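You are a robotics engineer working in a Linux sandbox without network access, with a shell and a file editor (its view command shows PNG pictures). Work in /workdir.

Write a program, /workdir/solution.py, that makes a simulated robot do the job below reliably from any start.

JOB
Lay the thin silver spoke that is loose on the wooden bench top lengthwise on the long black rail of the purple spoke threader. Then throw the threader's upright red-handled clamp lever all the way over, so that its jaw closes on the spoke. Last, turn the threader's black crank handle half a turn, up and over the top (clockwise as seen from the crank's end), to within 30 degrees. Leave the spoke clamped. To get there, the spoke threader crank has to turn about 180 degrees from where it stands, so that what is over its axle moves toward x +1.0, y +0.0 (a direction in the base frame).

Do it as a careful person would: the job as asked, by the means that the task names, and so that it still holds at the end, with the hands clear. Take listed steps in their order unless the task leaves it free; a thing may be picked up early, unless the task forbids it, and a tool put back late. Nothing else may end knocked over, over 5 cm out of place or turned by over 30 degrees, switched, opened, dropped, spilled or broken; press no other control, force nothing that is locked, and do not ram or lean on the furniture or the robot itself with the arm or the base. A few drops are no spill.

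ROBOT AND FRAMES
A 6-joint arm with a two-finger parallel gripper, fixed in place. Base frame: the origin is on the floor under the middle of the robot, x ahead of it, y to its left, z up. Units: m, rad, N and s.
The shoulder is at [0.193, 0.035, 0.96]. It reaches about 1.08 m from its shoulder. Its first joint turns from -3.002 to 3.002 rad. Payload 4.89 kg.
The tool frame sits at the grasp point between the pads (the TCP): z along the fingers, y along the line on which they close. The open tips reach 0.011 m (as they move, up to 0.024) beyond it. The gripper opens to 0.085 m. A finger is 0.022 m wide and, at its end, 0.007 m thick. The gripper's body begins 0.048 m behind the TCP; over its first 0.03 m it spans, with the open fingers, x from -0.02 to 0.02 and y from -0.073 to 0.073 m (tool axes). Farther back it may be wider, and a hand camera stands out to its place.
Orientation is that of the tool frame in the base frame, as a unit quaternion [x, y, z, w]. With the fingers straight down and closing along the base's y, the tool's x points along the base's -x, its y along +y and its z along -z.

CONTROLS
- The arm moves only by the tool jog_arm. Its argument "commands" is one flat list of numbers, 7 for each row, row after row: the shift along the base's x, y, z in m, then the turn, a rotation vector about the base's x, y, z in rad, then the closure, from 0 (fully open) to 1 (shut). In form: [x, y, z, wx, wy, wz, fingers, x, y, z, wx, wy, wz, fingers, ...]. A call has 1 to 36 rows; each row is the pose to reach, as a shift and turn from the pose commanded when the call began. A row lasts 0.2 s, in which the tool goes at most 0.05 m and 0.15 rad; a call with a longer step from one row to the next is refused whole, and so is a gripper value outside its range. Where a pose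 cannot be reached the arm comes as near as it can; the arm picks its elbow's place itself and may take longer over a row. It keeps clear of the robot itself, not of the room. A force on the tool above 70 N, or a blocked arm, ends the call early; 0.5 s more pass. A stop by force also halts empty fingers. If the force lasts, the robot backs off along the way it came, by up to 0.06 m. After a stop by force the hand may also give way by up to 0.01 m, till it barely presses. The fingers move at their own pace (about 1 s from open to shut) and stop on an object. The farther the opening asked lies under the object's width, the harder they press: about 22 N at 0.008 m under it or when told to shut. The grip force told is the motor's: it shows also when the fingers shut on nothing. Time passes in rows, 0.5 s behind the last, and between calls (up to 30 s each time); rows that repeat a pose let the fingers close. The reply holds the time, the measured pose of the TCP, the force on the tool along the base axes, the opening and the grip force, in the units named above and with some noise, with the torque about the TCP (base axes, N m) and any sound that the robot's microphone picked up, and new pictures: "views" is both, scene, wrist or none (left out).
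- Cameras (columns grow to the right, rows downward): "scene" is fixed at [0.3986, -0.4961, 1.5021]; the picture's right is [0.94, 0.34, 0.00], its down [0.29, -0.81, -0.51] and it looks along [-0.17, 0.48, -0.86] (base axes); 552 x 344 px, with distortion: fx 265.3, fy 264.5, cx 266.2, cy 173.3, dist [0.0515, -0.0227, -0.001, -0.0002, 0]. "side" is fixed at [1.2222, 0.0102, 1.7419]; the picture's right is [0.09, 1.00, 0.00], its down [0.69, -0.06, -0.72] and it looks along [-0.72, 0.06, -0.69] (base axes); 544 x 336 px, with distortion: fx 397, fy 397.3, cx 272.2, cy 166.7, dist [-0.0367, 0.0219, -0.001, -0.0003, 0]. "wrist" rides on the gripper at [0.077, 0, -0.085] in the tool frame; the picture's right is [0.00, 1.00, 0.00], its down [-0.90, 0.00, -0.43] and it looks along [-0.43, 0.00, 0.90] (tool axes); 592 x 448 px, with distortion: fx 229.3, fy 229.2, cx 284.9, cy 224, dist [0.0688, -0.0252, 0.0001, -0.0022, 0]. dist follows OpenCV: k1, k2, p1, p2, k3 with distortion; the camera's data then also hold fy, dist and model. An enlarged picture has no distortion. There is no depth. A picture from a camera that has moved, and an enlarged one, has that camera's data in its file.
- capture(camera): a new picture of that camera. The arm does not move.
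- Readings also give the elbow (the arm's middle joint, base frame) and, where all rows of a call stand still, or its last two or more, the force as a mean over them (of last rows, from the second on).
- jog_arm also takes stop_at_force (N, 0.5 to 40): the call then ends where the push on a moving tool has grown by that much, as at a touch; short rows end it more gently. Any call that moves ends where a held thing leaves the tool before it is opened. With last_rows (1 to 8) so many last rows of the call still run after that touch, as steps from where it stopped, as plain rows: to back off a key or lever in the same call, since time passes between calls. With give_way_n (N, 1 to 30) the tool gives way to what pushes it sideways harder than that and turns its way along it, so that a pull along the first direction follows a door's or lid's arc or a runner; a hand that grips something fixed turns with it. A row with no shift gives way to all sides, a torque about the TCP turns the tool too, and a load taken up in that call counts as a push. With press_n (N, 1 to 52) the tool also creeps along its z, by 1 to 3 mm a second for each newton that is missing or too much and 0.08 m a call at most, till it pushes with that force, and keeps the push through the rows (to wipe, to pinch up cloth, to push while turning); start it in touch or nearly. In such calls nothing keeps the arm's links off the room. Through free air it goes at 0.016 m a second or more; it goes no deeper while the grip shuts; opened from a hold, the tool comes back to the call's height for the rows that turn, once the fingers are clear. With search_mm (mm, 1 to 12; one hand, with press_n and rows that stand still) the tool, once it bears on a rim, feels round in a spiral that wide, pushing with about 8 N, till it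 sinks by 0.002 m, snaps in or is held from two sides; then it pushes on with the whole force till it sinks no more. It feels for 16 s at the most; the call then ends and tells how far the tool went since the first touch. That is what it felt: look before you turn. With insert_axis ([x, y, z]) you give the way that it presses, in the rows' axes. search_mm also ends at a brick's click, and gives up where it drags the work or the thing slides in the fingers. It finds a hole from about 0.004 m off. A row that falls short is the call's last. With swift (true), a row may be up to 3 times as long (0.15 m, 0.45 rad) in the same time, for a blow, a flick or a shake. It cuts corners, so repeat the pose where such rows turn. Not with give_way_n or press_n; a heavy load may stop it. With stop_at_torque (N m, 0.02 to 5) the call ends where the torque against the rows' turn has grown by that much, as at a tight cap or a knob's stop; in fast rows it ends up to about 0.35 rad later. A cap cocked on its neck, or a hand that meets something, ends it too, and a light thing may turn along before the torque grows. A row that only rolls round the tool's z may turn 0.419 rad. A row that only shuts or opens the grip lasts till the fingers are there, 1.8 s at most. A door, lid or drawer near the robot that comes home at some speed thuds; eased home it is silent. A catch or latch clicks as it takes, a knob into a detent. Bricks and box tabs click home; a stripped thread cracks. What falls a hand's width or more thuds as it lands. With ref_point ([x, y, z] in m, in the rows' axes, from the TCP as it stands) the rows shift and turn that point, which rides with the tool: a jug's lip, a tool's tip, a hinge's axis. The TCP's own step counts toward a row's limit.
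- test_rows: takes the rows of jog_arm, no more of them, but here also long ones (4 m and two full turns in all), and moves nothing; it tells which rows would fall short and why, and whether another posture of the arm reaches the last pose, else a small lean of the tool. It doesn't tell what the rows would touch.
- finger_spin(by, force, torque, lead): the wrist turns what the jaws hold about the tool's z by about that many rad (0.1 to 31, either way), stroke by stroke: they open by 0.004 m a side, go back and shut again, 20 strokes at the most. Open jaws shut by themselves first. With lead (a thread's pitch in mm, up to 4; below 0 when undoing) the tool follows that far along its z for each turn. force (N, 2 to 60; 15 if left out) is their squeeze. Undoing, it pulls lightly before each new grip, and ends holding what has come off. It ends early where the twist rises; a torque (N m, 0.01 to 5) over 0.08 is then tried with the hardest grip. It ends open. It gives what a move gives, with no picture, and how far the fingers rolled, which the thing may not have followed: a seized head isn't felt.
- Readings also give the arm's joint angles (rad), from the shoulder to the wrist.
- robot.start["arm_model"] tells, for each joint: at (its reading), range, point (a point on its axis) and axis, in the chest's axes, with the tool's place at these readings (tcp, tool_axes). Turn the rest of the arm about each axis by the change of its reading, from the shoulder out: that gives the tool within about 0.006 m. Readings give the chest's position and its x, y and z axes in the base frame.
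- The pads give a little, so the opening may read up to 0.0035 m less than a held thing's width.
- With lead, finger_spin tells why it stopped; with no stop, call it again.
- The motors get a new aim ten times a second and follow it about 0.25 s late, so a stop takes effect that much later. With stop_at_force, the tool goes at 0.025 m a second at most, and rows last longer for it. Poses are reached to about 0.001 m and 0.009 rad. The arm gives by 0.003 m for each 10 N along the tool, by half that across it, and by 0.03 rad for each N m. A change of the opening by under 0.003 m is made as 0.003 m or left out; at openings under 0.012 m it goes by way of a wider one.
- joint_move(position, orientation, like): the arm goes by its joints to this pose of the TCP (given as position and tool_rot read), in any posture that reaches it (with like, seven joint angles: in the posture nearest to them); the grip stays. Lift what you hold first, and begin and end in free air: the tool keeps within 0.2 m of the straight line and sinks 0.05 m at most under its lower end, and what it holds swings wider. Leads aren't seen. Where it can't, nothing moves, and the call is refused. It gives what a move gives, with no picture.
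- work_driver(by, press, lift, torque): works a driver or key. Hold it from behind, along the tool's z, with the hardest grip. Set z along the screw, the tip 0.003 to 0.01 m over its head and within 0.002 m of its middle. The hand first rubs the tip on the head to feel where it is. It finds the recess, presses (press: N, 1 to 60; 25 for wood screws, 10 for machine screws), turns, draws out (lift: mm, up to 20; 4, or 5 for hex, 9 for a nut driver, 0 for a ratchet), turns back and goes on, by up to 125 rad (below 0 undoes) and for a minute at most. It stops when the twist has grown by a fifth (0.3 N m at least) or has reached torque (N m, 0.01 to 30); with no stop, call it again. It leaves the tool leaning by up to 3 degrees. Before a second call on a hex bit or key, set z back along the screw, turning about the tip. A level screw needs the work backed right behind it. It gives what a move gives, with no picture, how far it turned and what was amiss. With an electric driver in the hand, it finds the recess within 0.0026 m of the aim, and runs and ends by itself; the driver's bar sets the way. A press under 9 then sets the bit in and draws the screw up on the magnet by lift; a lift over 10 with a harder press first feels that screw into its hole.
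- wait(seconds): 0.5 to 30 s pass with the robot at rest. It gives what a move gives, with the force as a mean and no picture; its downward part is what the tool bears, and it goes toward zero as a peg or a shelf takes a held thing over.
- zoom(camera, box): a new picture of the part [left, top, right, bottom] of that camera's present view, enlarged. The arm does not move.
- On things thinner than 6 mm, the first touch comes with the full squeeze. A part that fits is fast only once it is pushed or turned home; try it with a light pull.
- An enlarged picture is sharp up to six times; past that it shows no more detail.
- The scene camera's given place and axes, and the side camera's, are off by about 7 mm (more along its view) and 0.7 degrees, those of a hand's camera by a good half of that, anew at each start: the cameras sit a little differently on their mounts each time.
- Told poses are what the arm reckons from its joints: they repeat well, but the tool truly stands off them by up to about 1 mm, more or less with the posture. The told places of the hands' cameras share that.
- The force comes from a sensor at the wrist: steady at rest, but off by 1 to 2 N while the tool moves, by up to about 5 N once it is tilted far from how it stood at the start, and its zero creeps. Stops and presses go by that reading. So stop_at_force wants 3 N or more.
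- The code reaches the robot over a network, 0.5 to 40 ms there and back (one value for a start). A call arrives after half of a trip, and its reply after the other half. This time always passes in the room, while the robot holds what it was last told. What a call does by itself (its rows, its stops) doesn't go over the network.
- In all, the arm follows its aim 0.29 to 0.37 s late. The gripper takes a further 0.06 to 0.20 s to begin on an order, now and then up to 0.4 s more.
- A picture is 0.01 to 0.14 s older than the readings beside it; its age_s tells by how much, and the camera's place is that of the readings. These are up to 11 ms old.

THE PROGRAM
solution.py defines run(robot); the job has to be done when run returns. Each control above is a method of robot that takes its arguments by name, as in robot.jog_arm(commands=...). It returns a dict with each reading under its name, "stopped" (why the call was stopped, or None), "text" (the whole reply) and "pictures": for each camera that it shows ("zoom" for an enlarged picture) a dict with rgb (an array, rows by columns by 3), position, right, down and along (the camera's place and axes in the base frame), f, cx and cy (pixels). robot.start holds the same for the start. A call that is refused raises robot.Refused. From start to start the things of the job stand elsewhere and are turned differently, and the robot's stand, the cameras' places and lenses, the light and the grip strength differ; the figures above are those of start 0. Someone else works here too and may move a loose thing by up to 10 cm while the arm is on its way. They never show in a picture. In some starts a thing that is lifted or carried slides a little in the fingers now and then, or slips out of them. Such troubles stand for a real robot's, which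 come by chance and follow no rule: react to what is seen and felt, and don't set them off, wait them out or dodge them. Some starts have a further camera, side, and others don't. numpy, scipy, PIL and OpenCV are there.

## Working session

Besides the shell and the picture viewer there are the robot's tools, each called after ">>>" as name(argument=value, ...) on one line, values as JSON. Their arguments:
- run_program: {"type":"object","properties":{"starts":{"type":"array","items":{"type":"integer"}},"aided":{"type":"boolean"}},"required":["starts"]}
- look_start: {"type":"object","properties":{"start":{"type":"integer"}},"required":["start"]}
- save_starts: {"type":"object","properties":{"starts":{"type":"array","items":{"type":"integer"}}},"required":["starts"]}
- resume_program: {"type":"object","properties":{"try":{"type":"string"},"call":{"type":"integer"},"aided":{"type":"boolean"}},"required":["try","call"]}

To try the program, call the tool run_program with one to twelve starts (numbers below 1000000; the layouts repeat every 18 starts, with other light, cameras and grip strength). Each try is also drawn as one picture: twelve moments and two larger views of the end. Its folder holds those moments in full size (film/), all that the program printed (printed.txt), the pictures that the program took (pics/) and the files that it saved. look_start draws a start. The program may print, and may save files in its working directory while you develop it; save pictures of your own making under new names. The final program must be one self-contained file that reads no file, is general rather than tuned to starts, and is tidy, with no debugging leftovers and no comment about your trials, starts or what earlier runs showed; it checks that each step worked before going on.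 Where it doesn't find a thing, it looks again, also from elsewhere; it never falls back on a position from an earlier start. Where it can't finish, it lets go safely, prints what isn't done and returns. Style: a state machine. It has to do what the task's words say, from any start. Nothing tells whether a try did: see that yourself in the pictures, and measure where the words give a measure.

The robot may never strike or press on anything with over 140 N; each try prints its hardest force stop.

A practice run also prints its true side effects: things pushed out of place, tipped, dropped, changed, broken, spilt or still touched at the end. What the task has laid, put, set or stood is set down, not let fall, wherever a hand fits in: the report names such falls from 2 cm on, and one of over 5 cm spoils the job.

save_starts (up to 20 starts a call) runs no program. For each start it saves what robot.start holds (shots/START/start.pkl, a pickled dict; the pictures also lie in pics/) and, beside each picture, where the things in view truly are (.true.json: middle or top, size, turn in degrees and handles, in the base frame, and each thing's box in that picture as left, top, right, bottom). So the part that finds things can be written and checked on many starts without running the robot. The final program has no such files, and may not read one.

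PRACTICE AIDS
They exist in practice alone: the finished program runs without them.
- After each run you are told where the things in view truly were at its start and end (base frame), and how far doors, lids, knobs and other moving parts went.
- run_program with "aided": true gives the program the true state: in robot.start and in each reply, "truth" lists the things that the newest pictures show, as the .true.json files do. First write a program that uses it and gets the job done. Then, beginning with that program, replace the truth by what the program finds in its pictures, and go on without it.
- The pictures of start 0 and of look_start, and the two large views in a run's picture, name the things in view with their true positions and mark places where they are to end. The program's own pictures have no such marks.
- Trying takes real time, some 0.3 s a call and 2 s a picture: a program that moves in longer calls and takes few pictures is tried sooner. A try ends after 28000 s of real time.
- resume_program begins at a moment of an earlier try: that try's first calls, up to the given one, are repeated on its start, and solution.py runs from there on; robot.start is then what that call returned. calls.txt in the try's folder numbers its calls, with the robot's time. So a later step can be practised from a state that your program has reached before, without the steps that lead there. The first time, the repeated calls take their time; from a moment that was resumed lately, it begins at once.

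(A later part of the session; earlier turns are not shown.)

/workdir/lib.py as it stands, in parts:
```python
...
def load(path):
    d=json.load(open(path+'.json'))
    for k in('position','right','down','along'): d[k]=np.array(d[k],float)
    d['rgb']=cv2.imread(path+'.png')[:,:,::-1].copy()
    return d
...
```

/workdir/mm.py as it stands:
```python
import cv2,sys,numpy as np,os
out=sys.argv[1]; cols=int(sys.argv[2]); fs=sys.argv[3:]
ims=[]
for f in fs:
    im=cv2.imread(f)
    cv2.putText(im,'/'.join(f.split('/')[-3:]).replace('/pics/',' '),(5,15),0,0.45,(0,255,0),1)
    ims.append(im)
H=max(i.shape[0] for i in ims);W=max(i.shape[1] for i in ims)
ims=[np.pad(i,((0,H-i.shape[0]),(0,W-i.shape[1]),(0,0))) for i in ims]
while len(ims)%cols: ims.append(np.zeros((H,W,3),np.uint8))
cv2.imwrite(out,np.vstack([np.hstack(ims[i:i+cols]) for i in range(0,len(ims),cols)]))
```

```bash
cd /workdir; cat > solution.py <<'E'
import numpy as np, pickle
from scipy.spatial.transform import Rotation as Rot
np.set_printoptions(precision=4,suppress=True)
def run(robot):
    S=dict(r=robot.start,g=0.0)
    log=[]
    def note(r,tag):
        S['r']=r; log.append((tag,r))
        tr={t['name']:t for t in r.get('truth',[])} if isinstance(r.get('truth'),list) else {}
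        print(tag,r['time'],r['position'],'F',r['ft_force'],'T',r['ft_torque'],'w',r['gripper_width'],r['grasp_force'],r['stopped'],{k[-8:]:(v.get('now'),) if 'now' in v else (v.get('centre'),v.get('yaw'),v.get('tilt')) for k,v in tr.items() if 'spoke' in k and 'rail' not in k})
        if r['stopped']: print(r['text'])
        return r
    def path(poses,g=None,views='none',hold=2,tag='',**kw):
        if g is not None: S['g']=g
        p0=np.array(S['r']['position']);R0=Rot.from_quat(S['r']['tool_rot'])
        rows=[];pp,Rp=p0,R0
        for p,R in poses:
            p=np.array(p,float);d=p-pp;w=(R*Rp.inv()).as_rotvec()
            n=int(max(np.linalg.norm(d)/0.035,np.linalg.norm(w)/0.13))+1
            for i in range(1,n+1):
                rows.append(list(pp+d*i/n-p0)+list((Rot.from_rotvec(w*i/n)*Rp*R0.inv()).as_rotvec())+[S['g']])
            pp,Rp=p,R
        rows+=[rows[-1]]*hold
        return note(robot.jog_arm(commands=[float(x) for r in rows for x in r],views=views,**kw),tag)
    def go(p,R,**kw): return path([(p,R)],**kw)
    def grip(g,views='none',tag='grip'):
        S['g']=g
        return note(robot.jog_arm(commands=[0,0,0,0,0,0,g]*3,views=views),tag)
    def down(yaw,tilt=0):
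        return Rot.from_euler('z',yaw,degrees=True)*Rot.from_euler('y',tilt,degrees=True)*Rot.from_quat([0,1,0,0])
    def zoom(box,c='wrist'):
        r=robot.zoom(camera=c,box=box); log.append(('zoom',r))
    print(type(robot.start['truth']),robot.start['truth'])
    T={t['name']:t for t in robot.start['truth']}
    sp=T['blank spoke'];c=np.array(sp['centre']);yaw=sp['yaw'];d=np.array([np.cos(np.radians(yaw)),np.sin(np.radians(yaw)),0])
    O=np.array(T['spoke threader rail']['top'])
    R=down(0)
    go([.45,.15,1.2],R)
    for g in (0,0.5,0.65,0.76,0.88,1.0):
        go([.45,.15,0.94],R,g=g,hold=6,tag='above')
        r=go([.45,.15,0.905],R,stop_at_force=4,hold=0,tag=f'touch{g}')
        r=note(robot.wait(seconds=0.5),'wait')
    go([.45,.15,1.05],R,g=0.76)
    R=down(yaw);p=c-d*0.05
    go([p[0],p[1],1.05],R,views='wrist')
    go([p[0],p[1],0.94],R,views='wrist')
    r=go([p[0],p[1],0.91],R,stop_at_force=4,hold=0,tag='touch')
    z=r['position'][2]
    go([p[0],p[1],z+0.0025],R,views='wrist')
    grip(1.0,views='wrist')
    go([p[0],p[1],1.02],R,views='both',tag='lift')
    zoom([185,0,385,150])
    zoom([185,150,385,300])
    R=down(-90)
    go([O[0],O[1]+0.05,1.06],R,views='both',tag='over')
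    go([O[0],O[1]+0.05,1.0],R,views='both',tag='over')
    zoom([185,0,385,150])
    r=go([O[0],O[1]+0.05,0.975],R,stop_at_force=3,hold=0,views='wrist',tag='touch')
    z=r['position'][2]
    go([O[0],O[1]+0.05,z+0.001],R)
    grip(0.88,views='wrist')
    go([O[0],O[1]+0.05,1.1],R,views='both',tag='up')
    zoom([148,112,444,336])
    # lever
    piv=np.array(T['spoke clamp lever']['pivot'])
    R=down(-90)
    go(piv+[-0.03,0,0.15],R,g=1.0,views='wrist')
    def tip(a):
        a=np.radians(a);e=np.array([np.sin(a),0,np.cos(a)]);n=np.array([np.cos(a),0,-np.sin(a)])
        return piv+e*0.062-n*0.008+[-0.007,0,0.024]
    go(tip(-10),R,views='wrist')
    for a in range(0,70,5):
        r=go(tip(a),R,stop_at_force=25,views='wrist',tag=f'lever{a}')
        if r['stopped']: break
    go(np.array(r['position'])+[-0.01,0,0.03],R,views='wrist')
    go(piv+[-0.03,0,0.15],R,g=0.4,views='both')
    zoom([148,112,444,336])
    # crank
    cp=np.array(T['spoke threader crank']['pivot']);cp[1]-=0.058
    def H(a):
        a=np.radians(a);return cp+0.06*np.array([-np.cos(a),0,np.sin(a)])
    def RR(t): return Rot.from_euler('y',t,degrees=True)*down(90)
    go(cp+[0,0,0.17],down(0));go(cp+[0,0,0.17],down(90),views='both')
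    for a0 in (0,60,120):
        R=RR(-30);zt=R.apply([0,0,1])
        go(H(a0)-zt*0.07,R,g=0.4,views='wrist')
        go(H(a0)-zt*0.005,R,views='wrist',stop_at_force=10)
        grip(1.0,views='wrist')
        for k in range(0,60,20):
            path([(H(a0+a)-RR(a-30).apply([0,0,.005]),RR(a-30)) for a in range(k+5,k+21,5)],views='wrist',tag=f'crank{a0+k+20}')
        grip(0.4,views='wrist')
        R=RR(30);zt=R.apply([0,0,1])
        go(H(a0+60)-zt*0.07,R,views='both')
    go(cp+[0,0,0.2],down(90),views='both')
    pickle.dump(log,open('log.pkl','wb'))
E
```

```text
(no output)
```

>>> run_program(starts=[3], aided=true)

```text
start 3: the program ran to its end; ended at 146 s after 82 calls; force stops 0; side effects: none; picture: runs/003_start3/film.png
truly, at the start (base frame, m): blank spoke middle [0.56, 0.345, 0.902], turned -99.0 degrees; spoke threader rail top [0.55, -0.1, 0.96], turned -90.0 degrees; spoke clamp lever middle [0.59, -0.18, 1.002], turned to 0.0 degrees (shut 0.0, open 60.0); spoke threader crank middle [0.509, -0.353, 0.985], turned to 90.0 degrees (shut 0.0, open 360.0); spoke clamp jaw middle [0.522, -0.18, 0.965], slid to 0.0 (shut 0.0, open 0.034); thread rolling die middle [0.564, -0.254, 0.962], turned to 90.0 degrees (shut 0.0, open 360.0)
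truly, at the end (base frame, m): blank spoke middle [0.47, 0.362, 0.902], turned -97.0 degrees; spoke threader rail top [0.55, -0.1, 0.96], turned -90.0 degrees; spoke clamp lever middle [0.626, -0.18, 0.981], turned to 60.0 degrees (shut 0.0, open 60.0); spoke threader crank middle [0.591, -0.353, 0.984], turned to 271.4 degrees (shut 0.0, open 360.0); thread rolling die middle [0.564, -0.25, 0.962], turned to 271.4 degrees (shut 0.0, open 360.0); spoke clamp jaw middle [0.556, -0.18, 0.965], slid to 0.034 (shut 0.0, open 0.034); spoke carton middle [0.9, -0.275, 1.05], turned -81.0 degrees; spoke carton middle [0.9, -0.2, 1.05], turned -84.0 degrees
truly, parts that move: spoke clamp lever turns from 0 (shut) to 60 (open) degrees: 0 at the start, 0 to 60 on the way, 60 at the end; spoke threader crank turns from 0 (shut) to 360 (open) degrees: 90 at the start, 89.9 to 271.4 on the way, 271.4 at the end; spoke clamp jaw slides from 0 (shut) to 34 (open) mm: 0 at the start, 0 to 34 on the way, 34 at the end; thread rolling die turns from 0 (shut) to 360 (open) degrees: 90 at the start, 89.9 to 271.4 on the way, 271.4 at the end; gauge needle turns from 0 (shut) to 270 (open) degrees: 135 at the start, 135 to 135 on the way, 135 at the end; rotor feeler slides from 0 (shut) to 20 (open) mm: 0 at the start, 0 to 0 on the way, 0 at the end; rotor on the gauge turns from 0 (shut) to 360 (open) degrees: 0 at the start, 0 to 0 on the way, 0 at the end; wheel bench upper right drawer slides from 0 (shut) to 380 (open) mm: 0 at the start, 0 to 0 on the way, 0 at the end
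.375, 1.0967] F [-2.3, -0.8, 0.0] T [0.06, -0.32, -0.01] w 0.0512 0.2 None {'nk spoke': ([0.47, 0.362, 0.902], -97.0, 0), 'mp lever': (60.0,), 'er crank': (209.9,), 'lamp jaw': (0.034,), 'e carton': ([0.9, -0.05, 1.05], -90.0, 0)}
 129.3 [0.5457, -0.3743, 1.0979] F [0.7, 1.3, -0.8] T [-0.13, 0.07, -0.13] w 0.0512 0.1 None {'nk spoke': ([0.47, 0.362, 0.902], -97.0, 0), 'mp lever': (60.0,), 'er crank': (209.9,), 'lamp jaw': (0.034,), 'e carton': ([0.9, -0.125, 1.05], -87.0, 0)}
 133.0 [0.577, -0.3739, 1.042] F [-0.3, 1.8, 0.1] T [-0.21, 0.01, -0.14] w 0.0512 0.1 None {'nk spoke': ([0.47, 0.362, 0.902], -97.0, 0), 'mp lever': (60.0,), 'er crank': (210.0,), 'lamp jaw': (0.034,), 'e carton': ([0.9, -0.125, 1.05], -87.0, 0)}
grip 134.8 [0.577, -0.3739, 1.0421] F [0.2, 1.6, 0.4] T [-0.19, 0.0, -0.15] w 0.0232 28.5 None {'nk spoke': ([0.47, 0.362, 0.902], -97.0, 0), 'mp lever': (60.0,), 'er crank': (210.0,), 'lamp jaw': (0.034,), 'e carton': ([0.9, -0.125, 1.05], -87.0, 0)}
crank140 136.7 [0.5949, -0.374, 1.0296] F [-0.3, 2.4, 4.1] T [-0.21, 0.16, -0.1] w 0.0232 28.6 None {'nk spoke': ([0.47, 0.362, 0.902], -97.0, 0), 'mp lever': (60.0,), 'er crank': (229.8,), 'lamp jaw': (0.034,), 'e carton': ([0.9, -0.05, 1.05], -90.0, 0)}
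crank160 138.6 [0.6075, -0.3738, 1.0114] F [-0.7, 0.9, 6.3] T [-0.19, 0.07, 0.05] w 0.0232 28.7 None {'nk spoke': ([0.47, 0.362, 0.902], -97.0, 0), 'mp lever': (60.0,), 'er crank': (249.8,), 'lamp jaw': (0.034,), 'e carton': ([0.9, -0.05, 1.05], -90.0, 0)}
crank180 140.5 [0.6132, -0.3739, 0.9886] F [1.0, 1.5, 5.7] T [-0.2, 0.02, 0.03] w 0.0232 28.6 None {'nk spoke': ([0.47, 0.362, 0.902], -97.0, 0), 'mp lever': (60.0,), 'er crank': (271.1,), 'lamp jaw': (0.034,), 'e carton': ([0.9, -0.05, 1.05], -90.0, 0)}
grip 142.8 [0.6133, -0.3739, 0.9884] F [-2.1, 0.2, 0.1] T [-0.05, -0.32, 0.08] w 0.0517 0.0 None {'nk spoke': ([0.47, 0.362, 0.902], -97.0, 0), 'mp lever': (60.0,), 'er crank': (271.3,), 'lamp jaw': (0.034,), 'e carton': ([0.9, -0.05, 1.05], -90.0, 0)}
 144.3 [0.6442, -0.3738, 1.0438] F [-2.0, -0.7, -0.1] T [0.05, -0.3, -0.01] w 0.0517 0.1 None {'nk spoke': ([0.47, 0.362, 0.902], -97.0, 0), 'mp lever': (60.0,), 'er crank': (271.4,), 'lamp jaw': (0.034,), 'e carton': ([0.9, -0.05, 1.05], -90.0, 0)}
 146.3 [0.5501, -0.3739, 1.1852] F [-0.1, 0.3, 0.0] T [-0.04, -0.01, 0.01] w 0.0517 0.1 None {'nk spoke': ([0.47, 0.362, 0.902], -97.0, 0), 'mp lever': (60.0,), 'er crank': (271.4,), 'lamp jaw': (0.034,), 'e carton': ([0.9, -0.2, 1.05], -84.0, 0)}
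```

```bash
cd /workdir; grep -v -E "^(ft_|joint|elbow|chest|tool_rot|position|grasp_f|gripper_w|time)" runs/003_start3/printed.txt | sed -e "s/, 'e carton.*//" -e "s/'nk spoke'/sp/; s/'mp lever'/L/; s/'er crank'/C/; s/'lamp jaw'/J/" | cut -c1-200 | tail -n +2 | head -85
```

```text
 4.1 [0.4494, 0.1498, 1.1998] F [-0.9, -0.1, -0.1] T [0.01, -0.14, 0.0] w 0.0853 0.0 None {sp: ([0.56, 0.345, 0.902], -99.0, 0), L: (0.0,), C: (90.0,), J: (0.0,)}
above 7.6 [0.4505, 0.1496, 0.9402] F [-0.4, 0.8, -0.2] T [-0.11, -0.05, 0.02] w 0.0853 0.1 None {sp: ([0.56, 0.345, 0.902], -99.0, 0), L: (0.0,), C: (90.0,), J: (0.0,)}
touch0 9.7 [0.4503, 0.1502, 0.911] F [-0.6, 0.5, 0.9] T [-0.08, -0.16, 0.01] w 0.0853 0.7 stopped in row 2: the force on the tool changed by as much as was asked; the commanded pose now lies on the ro
stopped in row 2: the force on the tool changed by as much as was asked; the commanded pose now lies on the row's line, as far along as the tool got
wait 10.7 [0.4503, 0.1502, 0.911] F [-1.2, 0.6, 0.4] T [-0.08, -0.17, 0.01] w 0.0853 0.2 None {sp: ([0.56, 0.345, 0.902], -99.0, 0), L: (0.0,), C: (90.0,), J: (0.0,)}
above 12.8 [0.45, 0.1502, 0.9397] F [-0.6, 0.6, -0.6] T [-0.08, -0.08, -0.01] w 0.0433 0.0 None {sp: ([0.56, 0.345, 0.902], -99.0, 0), L: (0.0,), C: (90.0,), J: (0.0,)}
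touch0.5 14.5 [0.4498, 0.1502, 0.9222] F [-0.5, 0.3, 0.6] T [-0.05, -0.09, 0.01] w 0.0428 0.0 stopped in row 1: the force on the tool changed by as much as was asked; the commanded pose now lies on th
stopped in row 1: the force on the tool changed by as much as was asked; the commanded pose now lies on the row's line, as far along as the tool got
wait 15.5 [0.4497, 0.1502, 0.9222] F [-0.4, 0.5, 0.2] T [-0.07, -0.1, 0.02] w 0.0433 0.1 None {sp: ([0.56, 0.345, 0.902], -99.0, 0), L: (0.0,), C: (90.0,), J: (0.0,)}
above 17.6 [0.4497, 0.1501, 0.9398] F [-0.8, 0.8, -0.3] T [-0.12, -0.11, 0.0] w 0.03 0.0 None {sp: ([0.56, 0.345, 0.902], -99.0, 0), L: (0.0,), C: (90.0,), J: (0.0,)}
touch0.65 19.2 [0.4509, 0.1497, 0.9234] F [-0.1, -0.1, 0.6] T [0.01, -0.1, 0.02] w 0.03 0.0 stopped in row 1: the force on the tool changed by as much as was asked; the commanded pose now lies on the 
stopped in row 1: the force on the tool changed by as much as was asked; the commanded pose now lies on the row's line, as far along as the tool got
wait 20.2 [0.4507, 0.1497, 0.9234] F [-0.5, -0.2, -0.3] T [0.01, -0.08, 0.01] w 0.03 0.1 None {sp: ([0.56, 0.345, 0.902], -99.0, 0), L: (0.0,), C: (90.0,), J: (0.0,)}
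above 22.3 [0.4491, 0.1505, 0.9397] F [-0.8, 0.9, -0.9] T [-0.12, -0.12, -0.01] w 0.02 0.0 None {sp: ([0.56, 0.345, 0.902], -99.0, 0), L: (0.0,), C: (90.0,), J: (0.0,)}
touch0.76 23.9 [0.4505, 0.15, 0.924] F [0.3, 0.0, 1.4] T [0.0, -0.06, 0.03] w 0.02 0.0 stopped in row 1: the force on the tool changed by as much as was asked; the commanded pose now lies on the row's
stopped in row 1: the force on the tool changed by as much as was asked; the commanded pose now lies on the row's line, as far along as the tool got
wait 25.0 [0.4503, 0.15, 0.924] F [0.0, -0.1, 0.5] T [0.01, -0.01, 0.02] w 0.02 0.0 None {sp: ([0.56, 0.345, 0.902], -99.0, 0), L: (0.0,), C: (90.0,), J: (0.0,)}
above 27.0 [0.4497, 0.1496, 0.94] F [-1.0, 0.6, -0.8] T [-0.08, -0.14, -0.01] w 0.0099 0.1 None {sp: ([0.56, 0.345, 0.902], -99.0, 0), L: (0.0,), C: (90.0,), J: (0.0,)}
touch0.88 28.6 [0.4497, 0.1497, 0.9244] F [-0.6, 0.7, 0.0] T [-0.11, -0.16, 0.03] w 0.0099 0.0 stopped in row 2: the force on the tool changed by as much as was asked; the commanded pose now lies on t
stopped in row 2: the force on the tool changed by as much as was asked; the commanded pose now lies on the row's line, as far along as the tool got
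wait 29.7 [0.4495, 0.1497, 0.9244] F [-0.6, 0.5, -0.5] T [-0.08, -0.1, 0.02] w 0.0099 0.0 None {sp: ([0.56, 0.345, 0.902], -99.0, 0), L: (0.0,), C: (90.0,), J: (0.0,)}
above 31.7 [0.4506, 0.1502, 0.9396] F [-0.7, 0.7, -1.2] T [-0.1, -0.09, -0.01] w 0.0 22.4 None {sp: ([0.56, 0.345, 0.902], -99.0, 0), L: (0.0,), C: (90.0,), J: (0.0,)}
touch1.0 33.4 [0.4503, 0.1498, 0.924] F [-0.3, 0.6, 0.9] T [-0.08, -0.1, 0.03] w 0.0 22.3 stopped in row 1: the force on the tool changed by as much as was asked; the commanded pose now lies on the ro
stopped in row 1: the force on the tool changed by as much as was asked; the commanded pose now lies on the row's line, as far along as the tool got
wait 34.4 [0.4502, 0.1498, 0.924] F [-0.5, 0.6, 0.2] T [-0.08, -0.07, 0.02] w 0.0 22.4 None {sp: ([0.56, 0.345, 0.902], -99.0, 0), L: (0.0,), C: (90.0,), J: (0.0,)}
 36.2 [0.4496, 0.15, 1.0502] F [-0.2, 0.3, -0.3] T [-0.04, -0.02, -0.01] w 0.02 0.1 None {sp: ([0.56, 0.345, 0.902], -99.0, 0), L: (0.0,), C: (90.0,), J: (0.0,)}
 40.1 [0.568, 0.395, 1.0498] F [-1.1, 1.0, -0.4] T [-0.16, -0.16, 0.01] w 0.02 0.1 None {sp: ([0.56, 0.345, 0.902], -99.0, 0), L: (0.0,), C: (90.0,), 'on meter': ([0.4, 0.7, 0.91], -90.0, 0)}
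 42.0 [0.5679, 0.3948, 0.9397] F [-0.9, 0.7, 0.5] T [-0.1, -0.13, 0.02] w 0.02 0.0 None {sp: ([0.47, 0.362, 0.902], -97.0, 0), L: (0.0,), C: (90.0,), 'on meter': ([0.4, 0.7, 0.91], -90.0, 0)}
touch 43.6 [0.5679, 0.3937, 0.924] F [-1.5, 0.3, 0.1] T [-0.05, -0.19, 0.01] w 0.02 0.1 stopped in row 1: the force on the tool changed by as much as was asked; the commanded pose now lies on the row'
stopped in row 1: the force on the tool changed by as much as was asked; the commanded pose now lies on the row's line, as far along as the tool got
 44.9 [0.5678, 0.3949, 0.9262] F [-0.2, 0.9, -0.2] T [-0.13, -0.02, 0.0] w 0.02 0.2 None {sp: ([0.47, 0.362, 0.902], -97.0, 0), L: (0.0,), C: (90.0,), 'on meter': ([0.4, 0.7, 0.91], -90.0, 0)}
grip 46.5 [0.5678, 0.3949, 0.9262] F [-0.2, 0.8, -0.4] T [-0.11, -0.04, 0.0] w 0.0 23.3 None {sp: ([0.47, 0.362, 0.902], -97.0, 0), L: (0.0,), C: (90.0,), 'on meter': ([0.4, 0.7, 0.91], -90.0, 0)}
lift 48.2 [0.5674, 0.3944, 1.02] F [-0.8, 0.7, -1.1] T [-0.11, -0.12, -0.01] w 0.0 23.4 None {sp: ([0.47, 0.362, 0.902], -97.0, 0), L: (0.0,), C: (90.0,), 'on meter': ([0.4, 0.7, 0.91], -90.0, 0)}
over 52.0 [0.5502, -0.0503, 1.06] F [-0.9, -0.1, -0.8] T [0.02, -0.11, 0.01] w 0.0 23.5 None {sp: ([0.47, 0.362, 0.902], -97.0, 0), L: (0.0,), C: (90.0,), J: (0.0,)
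over 53.5 [0.5494, -0.0498, 1.0004] F [-1.3, 0.7, -0.6] T [-0.1, -0.18, 0.02] w 0.0 23.1 None {sp: ([0.47, 0.362, 0.902], -97.0, 0), L: (0.0,), C: (90.0,), J: (0.0,)
touch 55.2 [0.5503, -0.0504, 0.9839] F [-0.6, 1.4, 0.4] T [-0.18, -0.12, 0.02] w 0.0 23.5 stopped in row 1: the force on the tool changed by as much as was asked; the commanded pose now lies on the ro
stopped in row 1: the force on the tool changed by as much as was asked; the commanded pose now lies on the row's line, as far along as the tool got
 56.5 [0.55, -0.0497, 0.985] F [-0.4, 0.5, -0.2] T [-0.07, -0.04, 0.0] w 0.0 23.6 None {sp: ([0.47, 0.362, 0.902], -97.0, 0), L: (0.0,), C: (90.0,), J: (0.0,)
grip 57.9 [0.5499, -0.0496, 0.985] F [-0.1, 0.6, -0.6] T [-0.08, -0.03, 0.01] w 0.0099 0.0 None {sp: ([0.47, 0.362, 0.902], -97.0, 0), L: (0.0,), C: (90.0,), J: (0.0,)
up 59.8 [0.5501, -0.0498, 1.0999] F [-0.1, 0.2, -1.0] T [-0.03, -0.02, -0.01] w 0.0099 0.0 None {sp: ([0.47, 0.362, 0.902], -97.0, 0), L: (0.0,), C: (90.0,), J: (0.0,)
 61.7 [0.56, -0.1799, 1.1096] F [-1.7, 1.3, 0.3] T [-0.19, -0.23, 0.01] w 0.0 23.2 None {sp: ([0.47, 0.362, 0.902], -97.0, 0), L: (0.0,), C: (90.0,), J: (0.0,)
 63.2 [0.5645, -0.1799, 1.044] F [-0.7, 1.0, 0.5] T [-0.15, -0.1, 0.02] w 0.0 23.4 None {sp: ([0.47, 0.362, 0.902], -97.0, 0), L: (0.0,), C: (90.0,), J: (0.0,)
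lever0 64.7 [0.5749, -0.1803, 1.0458] F [-1.3, 0.8, 0.0] T [-0.1, -0.09, 0.01] w 0.0 23.4 None {sp: ([0.47, 0.362, 0.902], -97.0, 0), L: (3.7,), C: (90.0,), J: (0.0021,)
lever5 66.0 [0.5803, -0.1801, 1.0469] F [-1.0, 0.4, -0.2] T [-0.05, -0.09, 0.0] w 0.0 23.3 None {sp: ([0.47, 0.362, 0.902], -97.0, 0), L: (7.6,), C: (90.0,), J: (0.0043,)
lever10 67.3 [0.5864, -0.1799, 1.0462] F [-1.8, 0.4, 0.0] T [-0.08, -0.18, -0.01] w 0.0 23.4 None {sp: ([0.47, 0.362, 0.902], -97.0, 0), L: (12.5,), C: (90.0,), J: (0.0071,)
lever15 68.6 [0.5905, -0.1803, 1.0461] F [-1.5, 1.2, -0.5] T [-0.17, -0.1, 0.0] w 0.0 23.5 None {sp: ([0.47, 0.362, 0.902], -97.0, 0), L: (15.8,), C: (90.0,), J: (0.0089,)
lever20 69.9 [0.597, -0.1797, 1.0454] F [-1.2, 0.1, -0.1] T [-0.02, -0.16, 0.01] w 0.0 24.1 None {sp: ([0.47, 0.362, 0.902], -97.0, 0), L: (20.7,), C: (90.0,), J: (0.0117,)
lever25 71.2 [0.6022, -0.1797, 1.0428] F [-0.9, 0.1, -0.4] T [-0.06, -0.09, 0.01] w 0.0 22.9 None {sp: ([0.47, 0.362, 0.902], -97.0, 0), L: (25.5,), C: (90.0,), J: (0.0145,)
lever30 72.5 [0.6069, -0.1801, 1.042] F [-1.6, 1.0, -0.4] T [-0.16, -0.23, 0.0] w 0.0 23.4 None {sp: ([0.47, 0.362, 0.902], -97.0, 0), L: (29.3,), C: (90.0,), J: (0.0166,)
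lever35 73.8 [0.6123, -0.1802, 1.0393] F [-0.9, 0.2, -0.2] T [-0.05, -0.12, 0.01] w 0.0 22.9 None {sp: ([0.47, 0.362, 0.902], -97.0, 0), L: (34.1,), C: (90.0,), J: (0.0193,)
lever40 75.1 [0.6165, -0.1796, 1.0365] F [-1.0, 0.9, -0.3] T [-0.14, -0.14, 0.02] w 0.0 22.4 None {sp: ([0.47, 0.362, 0.902], -97.0, 0), L: (38.2,), C: (90.0,), J: (0.0217,)
lever45 76.4 [0.6212, -0.1802, 1.0335] F [-1.1, 0.7, -0.7] T [-0.12, -0.17, 0.01] w 0.0 23.2 None {sp: ([0.47, 0.362, 0.902], -97.0, 0), L: (42.8,), C: (90.0,), J: (0.0243,)
lever50 77.7 [0.6257, -0.1806, 1.0305] F [-1.2, 0.8, 0.0] T [-0.13, -0.17, 0.01] w 0.0 22.9 None {sp: ([0.47, 0.362, 0.902], -97.0, 0), L: (59.8,), C: (90.0,), J: (0.0339,)
lever55 79.0 [0.6285, -0.1793, 1.0262] F [-1.8, 1.0, -0.6] T [-0.17, -0.25, 0.02] w 0.0 23.1 None {sp: ([0.47, 0.362, 0.902], -97.0, 0), L: (59.8,), C: (90.0,), J: (0.0339,)
lever60 80.3 [0.6333, -0.1803, 1.0212] F [-0.7, 0.9, 0.5] T [-0.14, -0.1, 0.02] w 0.0 23.4 None {sp: ([0.47, 0.362, 0.902], -97.0, 0), L: (59.8,), C: (90.0,), J: (0.0339,)
lever65 81.6 [0.6345, -0.1801, 1.0199] F [-5.8, 2.8, 3.9] T [-0.12, -0.02, 0.03] w 0.0 23.4 None {sp: ([0.47, 0.362, 0.902], -97.0, 0), L: (60.0,), C: (90.0,), J: (0.034,)
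 82.8 [0.6257, -0.1805, 1.0478] F [-0.5, 0.7, -0.3] T [-0.1, -0.07, -0.01] w 0.0 23.3 None {sp: ([0.47, 0.362, 0.902], -97.0, 0), L: (60.0,), C: (90.0,), J: (0.034,)
 84.5 [0.56, -0.1795, 1.1098] F [-0.6, 0.5, -0.1] T [-0.08, -0.09, -0.01] w 0.0508 0.0 None {sp: ([0.47, 0.362, 0.902], -97.0, 0), L: (60.0,), C: (90.0,), J: (0.034,)
 88.3 [0.55, -0.3741, 1.1554] F [-0.5, 0.6, -0.7] T [-0.09, -0.06, 0.0] w 0.0508 0.0 None {sp: ([0.47, 0.362, 0.902], -97.0, 0), L: (60.0,), C: (90.0,), J: (0.034,)
 91.9 [0.5499, -0.3737, 1.1552] F [-0.3, 0.8, -0.7] T [-0.11, -0.05, 0.01] w 0.0508 0.1 None {sp: ([0.47, 0.362, 0.902], -97.0, 0), L: (60.0,), C: (90.0,), J: (0.034,)
 94.0 [0.4551, -0.3743, 1.0452] F [0.2, 0.7, -0.2] T [-0.05, 0.05, -0.07] w 0.0508 0.1 None {sp: ([0.47, 0.362, 0.902], -97.0, 0), L: (60.0,), C: (90.0,), J: (0.034,)}
 97.7 [0.4871, -0.3738, 0.9893] F [0.0, 1.7, 0.6] T [-0.19, 0.08, -0.13] w 0.0508 0.0 None {sp: ([0.47, 0.362, 0.902], -97.0, 0), L: (60.0,), C: (90.0,), J: (0.034,)
grip 99.5 [0.4872, -0.3738, 0.9893] F [0.3, 1.7, 0.9] T [-0.2, 0.0, -0.14] w 0.0232 28.5 None {sp: ([0.47, 0.362, 0.902], -97.0, 0), L: (60.0,), C: (89.9,), J: (0.034,)
crank20 101.4 [0.4927, -0.3736, 1.0105] F [-1.7, 3.5, -0.9] T [-0.18, -0.12, -0.05] w 0.0232 29.0 None {sp: ([0.47, 0.362, 0.902], -97.0, 0), L: (60.0,), C: (109.6,), J: (0.034,)
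crank40 103.3 [0.505, -0.3739, 1.0287] F [-2.7, 3.3, 0.0] T [-0.04, -0.31, -0.2] w 0.0232 28.9 None {sp: ([0.47, 0.362, 0.902], -97.0, 0), L: (60.0,), C: (129.8,), J: (0.034,)
crank60 105.2 [0.5226, -0.3736, 1.0415] F [-2.1, 3.0, -0.8] T [-0.05, -0.35, -0.24] w 0.0232 28.8 None {sp: ([0.47, 0.362, 0.902], -97.0, 0), L: (60.0,), C: (149.6,), J: (0.034,)
grip 107.1 [0.5231, -0.3746, 1.0414] F [-2.4, -0.4, -0.3] T [0.02, -0.33, 0.03] w 0.0517 0.0 None {sp: ([0.47, 0.362, 0.902], -97.0, 0), L: (60.0,), C: (149.6,), J: (0.034,)
 108.5 [0.5546, -0.3739, 1.0972] F [-1.9, -0.6, -0.1] T [0.04, -0.29, 0.0] w 0.0517 0.0 None {sp: ([0.47, 0.362, 0.902], -97.0, 0), L: (60.0,), C: (149.6,), J: (0.034,)
 111.4 [0.4854, -0.3742, 1.0981] F [0.2, 1.2, -0.6] T [-0.13, 0.03, -0.12] w 0.0517 0.1 None {sp: ([0.47, 0.362, 0.902], -97.0, 0), L: (60.0,), C: (149.6,), J: (0.034,)
 115.1 [0.517, -0.3739, 1.0407] F [0.7, 1.7, 0.0] T [-0.19, 0.12, -0.13] w 0.0517 0.0 None {sp: ([0.47, 0.362, 0.902], -97.0, 0), L: (60.0,), C: (149.5,), J: (0.034,)
grip 117.0 [0.5169, -0.3739, 1.0407] F [0.6, 1.6, -0.2] T [-0.21, 0.1, -0.14] w 0.0216 29.3 None {sp: ([0.47, 0.362, 0.902], -97.0, 0), L: (60.0,), C: (149.1,), J: (0.034,)
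crank80 118.9 [0.5384, -0.3737, 1.049] F [-4.6, 1.9, -1.8] T [-0.02, 0.05, -0.06] w 0.0216 29.1 None {sp: ([0.47, 0.362, 0.902], -97.0, 0), L: (60.0,), C: (169.4,), J: (0.034,)
crank100 120.7 [0.5608, -0.3736, 1.0493] F [-6.0, 2.0, -0.4] T [-0.08, -0.08, -0.17] w 0.0216 28.7 None {sp: ([0.47, 0.362, 0.902], -97.0, 0), L: (60.0,), C: (189.4,), J: (0.034,)
crank120 122.6 [0.5825, -0.3737, 1.0416] F [-5.3, 2.5, 0.9] T [-0.02, -0.08, -0.07] w 0.0216 28.8 None {sp: ([0.47, 0.362, 0.902], -97.0, 0), L: (60.0,), C: (209.7,), J: (0.034,)
grip 125.1 [0.5826, -0.3736, 1.0416] F [-2.0, -0.4, -0.1] T [0.01, -0.29, 0.02] w 0.0512 0.1 None {sp: ([0.47, 0.362, 0.902], -97.0, 0), L: (60.0,), C: (209.9,), J: (0.034,)
 126.6 [0.6158, -0.375, 1.0967] F [-2.3, -0.8, 0.0] T [0.06, -0.32, -0.01] w 0.0512 0.2 None {sp: ([0.47, 0.362, 0.902], -97.0, 0), L: (60.0,), C: (209.9,), J: (0.034,)
 129.3 [0.5457, -0.3743, 1.0979] F [0.7, 1.3, -0.8] T [-0.13, 0.07, -0.13] w 0.0512 0.1 None {sp: ([0.47, 0.362, 0.902], -97.0, 0), L: (60.0,), C: (209.9,), J: (0.034,)
 133.0 [0.577, -0.3739, 1.042] F [-0.3, 1.8, 0.1] T [-0.21, 0.01, -0.14] w 0.0512 0.1 None {sp: ([0.47, 0.362, 0.902], -97.0, 0), L: (60.0,), C: (210.0,), J: (0.034,)
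grip 134.8 [0.577, -0.3739, 1.0421] F [0.2, 1.6, 0.4] T [-0.19, 0.0, -0.15] w 0.0232 28.5 None {sp: ([0.47, 0.362, 0.902], -97.0, 0), L: (60.0,), C: (210.0,), J: (0.034,)
crank140 136.7 [0.5949, -0.374, 1.0296] F [-0.3, 2.4, 4.1] T [-0.21, 0.16, -0.1] w 0.0232 28.6 None {sp: ([0.47, 0.362, 0.902], -97.0, 0), L: (60.0,), C: (229.8,), J: (0.034,)
crank160 138.6 [0.6075, -0.3738, 1.0114] F [-0.7, 0.9, 6.3] T [-0.19, 0.07, 0.05] w 0.0232 28.7 None {sp: ([0.47, 0.362, 0.902], -97.0, 0), L: (60.0,), C: (249.8,), J: (0.034,)
crank180 140.5 [0.6132, -0.3739, 0.9886] F [1.0, 1.5, 5.7] T [-0.2, 0.02, 0.03] w 0.0232 28.6 None {sp: ([0.47, 0.362, 0.902], -97.0, 0), L: (60.0,), C: (271.1,), J: (0.034,)
grip 142.8 [0.6133, -0.3739, 0.9884] F [-2.1, 0.2, 0.1] T [-0.05, -0.32, 0.08] w 0.0517 0.0 None {sp: ([0.47, 0.362, 0.902], -97.0, 0), L: (60.0,), C: (271.3,), J: (0.034,)
 144.3 [0.6442, -0.3738, 1.0438] F [-2.0, -0.7, -0.1] T [0.05, -0.3, -0.01] w 0.0517 0.1 None {sp: ([0.47, 0.362, 0.902], -97.0, 0), L: (60.0,), C: (271.4,), J: (0.034,)
 146.3 [0.5501, -0.3739, 1.1852] F [-0.1, 0.3, 0.0] T [-0.04, -0.01, 0.01] w 0.0517 0.1 None {sp: ([0.47, 0.362, 0.902], -97.0, 0), L: (60.0,), C: (271.4,), J: (0.034,)
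```

```bash
cd /workdir; python3 - <<'E'
s=open('solution.py').read()
a=s.index("    print(type(robot.start['truth'])");b=s.index("    # lever")
new='''    T={t['name']:t for t in robot.start['truth']}
    def spoke():
        for t in S['r'].get('truth',[]):
            T[t['name']]=t
        sp=T['blank spoke'];c=np.array(sp['centre']);yaw=sp['yaw'];d=np.array([np.cos(np.radians(yaw)),np.sin(np.radians(yaw)),0])
        return c,yaw,d
    O=np.array(T['spoke threader rail']['top'])
    go([.45,.15,1.2],down(0),g=0.65,views='both')
    c,yaw,d=spoke()
    for z in (1.1,1.04,1.0,0.97,0.95,0.94):
        R=down(yaw);p=c-d*0.05
        go([p[0],p[1],z],R,views='wrist',tag='hover')
        c,yaw,d=spoke()
    R=down(yaw);p=c-d*0.05
    r=go([p[0],p[1],0.91],R,stop_at_force=4,hold=0,tag='touch')
    z=r['position'][2]
    go([p[0],p[1],z+0.0013],R,views='wrist')
    grip(1.0,views='wrist')
    go([p[0],p[1],1.02],R,views='both',tag='lift')
    zoom([185,0,385,150])
    zoom([185,150,385,300])
    R=down(-90)
    go([O[0],O[1]+0.05,1.06],R,views='both',tag='over')
    go([O[0],O[1]+0.05,1.0],R,views='both',tag='over')
    zoom([185,0,385,150])
    r=go([O[0],O[1]+0.05,0.975],R,stop_at_force=3,hold=0,views='wrist',tag='touch')
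    z=r['position'][2]
    go([O[0],O[1]+0.05,z+0.001],R)
    grip(0.88,views='wrist')
    go([O[0],O[1]+0.05,1.1],R,views='both',tag='up')
    zoom([148,112,444,336])
'''
s=s[:a]+new+s[b:]
s=s.replace("for a in range(0,70,5):","for a in range(0,70,10):")
a=s.index("    # crank");b=s.index("    pickle.dump")
s=s[:a]+'''    go(O+[0,0,0.15],down(0),g=0,views='wrist')
    zoom([40,112,336,336]);zoom([256,112,552,336])
'''+s[b:]
s=s.replace("        if r['stopped']: print(r['text'])\n","").replace("r['stopped'],{k[-8:]","bool(r['stopped']),{k[-5:]").replace("if 'spoke' in k and 'rail' not in k","if k[-5:] in('spoke','lever','crank','p jaw')")
open('solution.py','w').write(s)
E
```

```text
(no output)
```

>>> run_program(starts=[3], aided=true)

```text
start 3: the program ran to its end; ended at 54 s after 36 calls; force stops 0; side effects: blank spoke was dropped, not set down; picture: runs/004_start3/film.png
truly, at the start (base frame, m): blank spoke middle [0.56, 0.345, 0.902], turned -99.0 degrees; spoke threader rail top [0.55, -0.1, 0.96], turned -90.0 degrees; spoke clamp lever middle [0.59, -0.18, 1.002], turned to 0.0 degrees (shut 0.0, open 60.0); spoke threader crank middle [0.509, -0.353, 0.985], turned to 90.0 degrees (shut 0.0, open 360.0); spoke clamp jaw middle [0.522, -0.18, 0.965], slid to 0.0 (shut 0.0, open 0.034); thread rolling die middle [0.564, -0.254, 0.962], turned to 90.0 degrees (shut 0.0, open 360.0)
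truly, at the end (base frame, m): blank spoke middle [0.636, 0.361, 0.902], turned -100.0 degrees; spoke threader rail top [0.55, -0.1, 0.96], turned -90.0 degrees; spoke clamp lever middle [0.626, -0.18, 0.981], turned to 59.8 degrees (shut 0.0, open 60.0); spoke threader crank middle [0.509, -0.353, 0.985], turned to 90.0 degrees (shut 0.0, open 360.0); spoke clamp jaw middle [0.556, -0.18, 0.965], slid to 0.0339 (shut 0.0, open 0.034); thread rolling die middle [0.564, -0.254, 0.962], turned to 90.0 degrees (shut 0.0, open 360.0); rag middle [0.73, 0.003, 0.903], its own corners [[0.799, -0.067, 0.906], [0.801, 0.071, 0.905], [0.662, 0.074, 0.903], [0.66, -0.065, 0.904]], 100% lying open; spoke carton middle [0.9, -0.125, 1.05], turned -87.0 degrees; spoke carton middle [0.9, -0.05, 1.05], turned -90.0 degrees; spoke carton middle [0.9, -0.2, 1.05], turned -84.0 degrees; spoke carton middle [0.9, -0.275, 1.05], turned -81.0 degrees; rotor on the gauge middle [0.797, 0.217, 1.05], turned to 0.0 degrees (shut 0.0, open 360.0); wheel bench upper right drawer middle [0.541, 0.036, 0.714], slid to 0.0 (shut 0.0, open 0.38); rotor feeler middle [0.714, 0.275, 0.995], slid to 0.0 (shut 0.0, open 0.02)
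truly, parts that move: spoke clamp lever turns from 0 (shut) to 60 (open) degrees: 0 at the start, 0 to 59.8 on the way, 59.8 at the end; spoke threader crank turns from 0 (shut) to 360 (open) degrees: 90 at the start, 90 to 90 on the way, 90 at the end; spoke clamp jaw slides from 0 (shut) to 34 (open) mm: 0 at the start, 0 to 33.9 on the way, 33.9 at the end; thread rolling die turns from 0 (shut) to 360 (open) degrees: 90 at the start, 90 to 90 on the way, 90 at the end; rotor feeler slides from 0 (shut) to 20 (open) mm: 0 at the start, 0 to 0 on the way, 0 at the end; rotor on the gauge turns from 0 (shut) to 360 (open) degrees: 0 at the start, 0 to 0 on the way, 0 at the end; gauge needle turns from 0 (shut) to 270 (open) degrees: 135 at the start, 135 to 135 on the way, 135 at the end; wheel bench upper right drawer slides from 0 (shut) to 380 (open) mm: 0 at the start, 0 to 0 on the way, 0 at the end
] T [-0.12, -0.05, 0.0] w 0.0099 0.1 False {'spoke': ([0.636, 0.361, 0.902], -100.0, 0), 'lever': (0.0,), 'crank': (90.0,), 'p jaw': (0.0,)}
 34.8 [0.5607, -0.1803, 1.1098] F [-0.9, 0.8, -0.5] T [-0.12, -0.11, 0.0] w 0.0 23.3 False {'spoke': ([0.636, 0.361, 0.902], -100.0, 0), 'lever': (0.0,), 'crank': (90.0,), 'p jaw': (0.0,)}
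 36.3 [0.5641, -0.1797, 1.0444] F [-0.3, 0.1, 0.0] T [-0.03, -0.04, 0.02] w 0.0 23.4 False {'spoke': ([0.636, 0.361, 0.902], -100.0, 0), 'lever': (0.0,), 'crank': (90.0,), 'p jaw': (0.0,)}
lever0 37.8 [0.5747, -0.1802, 1.0455] F [-2.1, 1.6, -0.2] T [-0.15, -0.12, 0.0] w 0.0 23.6 False {'spoke': ([0.636, 0.361, 0.902], -100.0, 0), 'lever': (3.5,), 'crank': (90.0,), 'p jaw': (0.002,)}
lever10 39.3 [0.5859, -0.1801, 1.0472] F [-2.0, 0.4, 0.0] T [-0.12, -0.21, -0.01] w 0.0 23.4 False {'spoke': ([0.636, 0.361, 0.902], -100.0, 0), 'lever': (12.0,), 'crank': (90.0,), 'p jaw': (0.0068,)}
lever20 40.8 [0.5969, -0.1798, 1.0445] F [-0.6, 0.2, 0.4] T [-0.04, -0.09, 0.0] w 0.0 23.3 False {'spoke': ([0.636, 0.361, 0.902], -100.0, 0), 'lever': (20.8,), 'crank': (90.0,), 'p jaw': (0.0118,)}
lever30 42.3 [0.6068, -0.1799, 1.0415] F [-0.8, 0.1, -0.3] T [-0.03, -0.1, 0.01] w 0.0 23.5 False {'spoke': ([0.636, 0.361, 0.902], -100.0, 0), 'lever': (29.2,), 'crank': (90.0,), 'p jaw': (0.0165,)}
lever40 43.8 [0.6171, -0.1801, 1.037] F [-0.7, 0.4, -0.4] T [-0.07, -0.1, 0.01] w 0.0 23.3 False {'spoke': ([0.636, 0.361, 0.902], -100.0, 0), 'lever': (38.5,), 'crank': (90.0,), 'p jaw': (0.0218,)}
lever50 45.3 [0.6251, -0.1803, 1.0297] F [-0.1, 0.8, -0.6] T [-0.13, -0.02, 0.02] w 0.0 23.5 False {'spoke': ([0.636, 0.361, 0.902], -100.0, 0), 'lever': (59.8,), 'crank': (90.0,), 'p jaw': (0.0339,)}
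lever60 46.9 [0.6326, -0.1799, 1.0219] F [-1.1, 0.4, -1.1] T [-0.08, -0.15, 0.01] w 0.0 23.5 False {'spoke': ([0.636, 0.361, 0.902], -100.0, 0), 'lever': (59.8,), 'crank': (90.0,), 'p jaw': (0.0339,)}
 48.1 [0.6229, -0.18, 1.0519] F [-1.0, 1.2, -0.6] T [-0.18, -0.14, -0.01] w 0.0 23.4 False {'spoke': ([0.636, 0.361, 0.902], -100.0, 0), 'lever': (59.8,), 'crank': (90.0,), 'p jaw': (0.0339,)}
 49.8 [0.56, -0.1796, 1.1101] F [-0.5, 0.5, -0.7] T [-0.06, -0.07, -0.01] w 0.0508 0.0 False {'spoke': ([0.636, 0.361, 0.902], -100.0, 0), 'lever': (59.8,), 'crank': (90.0,), 'p jaw': (0.0339,)}
 53.5 [0.5495, -0.1005, 1.1102] F [-1.4, 0.9, -0.8] T [-0.11, -0.21, 0.0] w 0.0848 0.1 False {'spoke': ([0.636, 0.361, 0.902], -100.0, 0), 'lever': (59.8,), 'crank': (90.0,), 'p jaw': (0.0339,)}
```

```bash
cd /workdir; sed -e "s/, 'lever.*//" runs/004_start3/printed.txt | cut -c1-170 | head -18; python3 - <<'E'
import pickle
for t,r in pickle.load(open('runs/004_start3/log.pkl','rb'))[8:16]:
    print(t,[k for k in r if k not in ('pictures','truth','text')][-8:], [l for l in r['text'].split('\n') if 'sound' in l or 'left' in l or 'stop' in l])
E
ls runs/004_start3/pics/*.png | head -30 | xargs -n1 basename | tr '\n' ' '
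```

```text
 4.1 [0.4496, 0.15, 1.1995] F [-1.2, -0.4, 0.1] T [0.04, -0.19, 0.0] w 0.0295 0.0 False {'spoke': ([0.56, 0.345, 0.902], -99.0, 0)
hover 8.0 [0.5676, 0.3943, 1.1007] F [-0.6, 0.0, -0.6] T [0.0, -0.09, 0.01] w 0.0295 0.1 False {'spoke': ([0.56, 0.345, 0.902], -99.0, 0)
hover 9.4 [0.5678, 0.3944, 1.0396] F [-1.0, 1.6, -0.5] T [-0.22, -0.14, 0.02] w 0.0295 0.0 False {'spoke': ([0.56, 0.345, 0.902], -99.0, 0)
hover 10.9 [0.5681, 0.3945, 1.0006] F [-0.2, 0.8, -0.2] T [-0.12, -0.03, 0.02] w 0.0295 0.1 False {'spoke': ([0.56, 0.345, 0.902], -99.0, 0)
hover 12.2 [0.5676, 0.394, 0.97] F [-1.3, 1.0, -0.3] T [-0.14, -0.17, 0.02] w 0.0295 0.1 False {'spoke': ([0.56, 0.345, 0.902], -99.0, 0)
hover 13.5 [0.5683, 0.3944, 0.95] F [-0.7, 0.4, -0.2] T [-0.05, -0.1, 0.02] w 0.0295 0.1 False {'spoke': ([0.635, 0.36, 0.902], -100.0, 0)
hover 15.1 [0.6436, 0.4097, 0.9396] F [-1.2, 0.5, -0.1] T [-0.08, -0.18, 0.01] w 0.0295 0.0 False {'spoke': ([0.635, 0.36, 0.902], -100.0, 0)
touch 16.7 [0.6441, 0.4089, 0.9235] F [-0.6, 1.1, 1.2] T [-0.12, -0.08, 0.0] w 0.0295 0.0 True {'spoke': ([0.635, 0.36, 0.902], -100.0, 0)
 18.0 [0.6429, 0.4095, 0.9244] F [-0.9, 0.6, -0.1] T [-0.09, -0.13, 0.02] w 0.0295 0.0 False {'spoke': ([0.635, 0.36, 0.902], -100.0, 0)
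grip 19.9 [0.6429, 0.4095, 0.9244] F [-0.8, 0.8, 0.1] T [-0.12, -0.11, 0.02] w 0.0032 24.6 False {'spoke': ([0.634, 0.36, 0.902], -100.0, 0)
lift 21.2 [0.6439, 0.4092, 1.0202] F [-0.7, 0.9, -0.4] T [-0.13, -0.09, -0.01] w 0.0 23.6 True {'spoke': ([0.636, 0.361, 0.902], -100.0, 0)
over 25.1 [0.5498, -0.0499, 1.0605] F [-1.2, 0.8, -0.8] T [-0.11, -0.14, 0.01] w 0.0 23.9 False {'spoke': ([0.636, 0.361, 0.902], -100.0, 0)
over 26.6 [0.5504, -0.0505, 0.9999] F [-0.9, 1.0, 0.6] T [-0.14, -0.13, 0.02] w 0.0 23.4 False {'spoke': ([0.636, 0.361, 0.902], -100.0, 0)
touch 28.3 [0.5501, -0.0495, 0.9839] F [-0.2, 0.7, 0.9] T [-0.08, -0.1, 0.01] w 0.0 23.4 True {'spoke': ([0.636, 0.361, 0.902], -100.0, 0)
 29.6 [0.5494, -0.0507, 0.9849] F [-1.0, 0.5, -0.3] T [-0.07, -0.14, 0.01] w 0.0 23.3 False {'spoke': ([0.636, 0.361, 0.902], -100.0, 0)
grip 31.0 [0.5494, -0.0507, 0.9849] F [-1.2, 0.7, -0.4] T [-0.11, -0.16, 0.01] w 0.0099 0.1 False {'spoke': ([0.636, 0.361, 0.902], -100.0, 0)
up 32.9 [0.5501, -0.0494, 1.0996] F [-0.4, 0.9, -1.1] T [-0.12, -0.05, 0.0] w 0.0099 0.1 False {'spoke': ([0.636, 0.361, 0.902], -100.0, 0)
 34.8 [0.5607, -0.1803, 1.1098] F [-0.9, 0.8, -0.5] T [-0.12, -0.11, 0.0] w 0.0 23.3 False {'spoke': ([0.636, 0.361, 0.902], -100.0, 0)
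 ['ft_torque', 'gripper_width', 'grasp_force', 'joint angles', 'elbow', "joints allow a turn about the tool's z of", 'chest position', 'chest axes'] []
grip ['ft_torque', 'gripper_width', 'grasp_force', 'joint angles', 'elbow', "joints allow a turn about the tool's z of", 'chest position', 'chest axes'] []
lift ['gripper_width', 'grasp_force', 'joint angles', 'elbow', "joints allow a turn about the tool's z of", 'chest position', 'chest axes', 'stopped in row 5'] ['stopped in row 5: the held thing left the tool; the commanded pose is now the measured one']
zoom ['stopped', '3.01 times; it has an f, cx and cy of its own'] []
zoom ['stopped', '3.00 times; it has an f, cx and cy of its own'] []
over ['ft_torque', 'gripper_width', 'grasp_force', 'joint angles', 'elbow', "joints allow a turn about the tool's z of", 'chest position', 'chest axes'] []
over ['ft_torque', 'gripper_width', 'grasp_force', 'joint angles', 'elbow', "joints allow a turn about the tool's z of", 'chest position', 'chest axes'] []
zoom ['stopped', '3.01 times; it has an f, cx and cy of its own'] []
000_scene.png 000_side.png 000_wrist.png 001_scene.png 001_wrist.png 002_wrist.png 003_wrist.png 005_wrist.png 006_wrist.png 007_wrist.png 008_wrist.png 011_wrist.png 012_wrist.png 013_scene.png 013_wrist.png 014_zoom.png 015_zoom.png 016_scene.png 016_wrist.png 017_scene.png 017_wrist.png 018_zoom.png 019_wrist.png 021_wrist.png 022_scene.png 022_wrist.png 023_zoom.png 024_wrist.png 025_wrist.png 026_wrist.png 
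```

```bash
cd /workdir; P=runs/004_start3/pics; python3 mm.py v/a.png 3 $P/003_wrist.png $P/006_wrist.png $P/007_wrist.png $P/011_wrist.png $P/012_wrist.png $P/013_wrist.png
```

```text
(no output)
```

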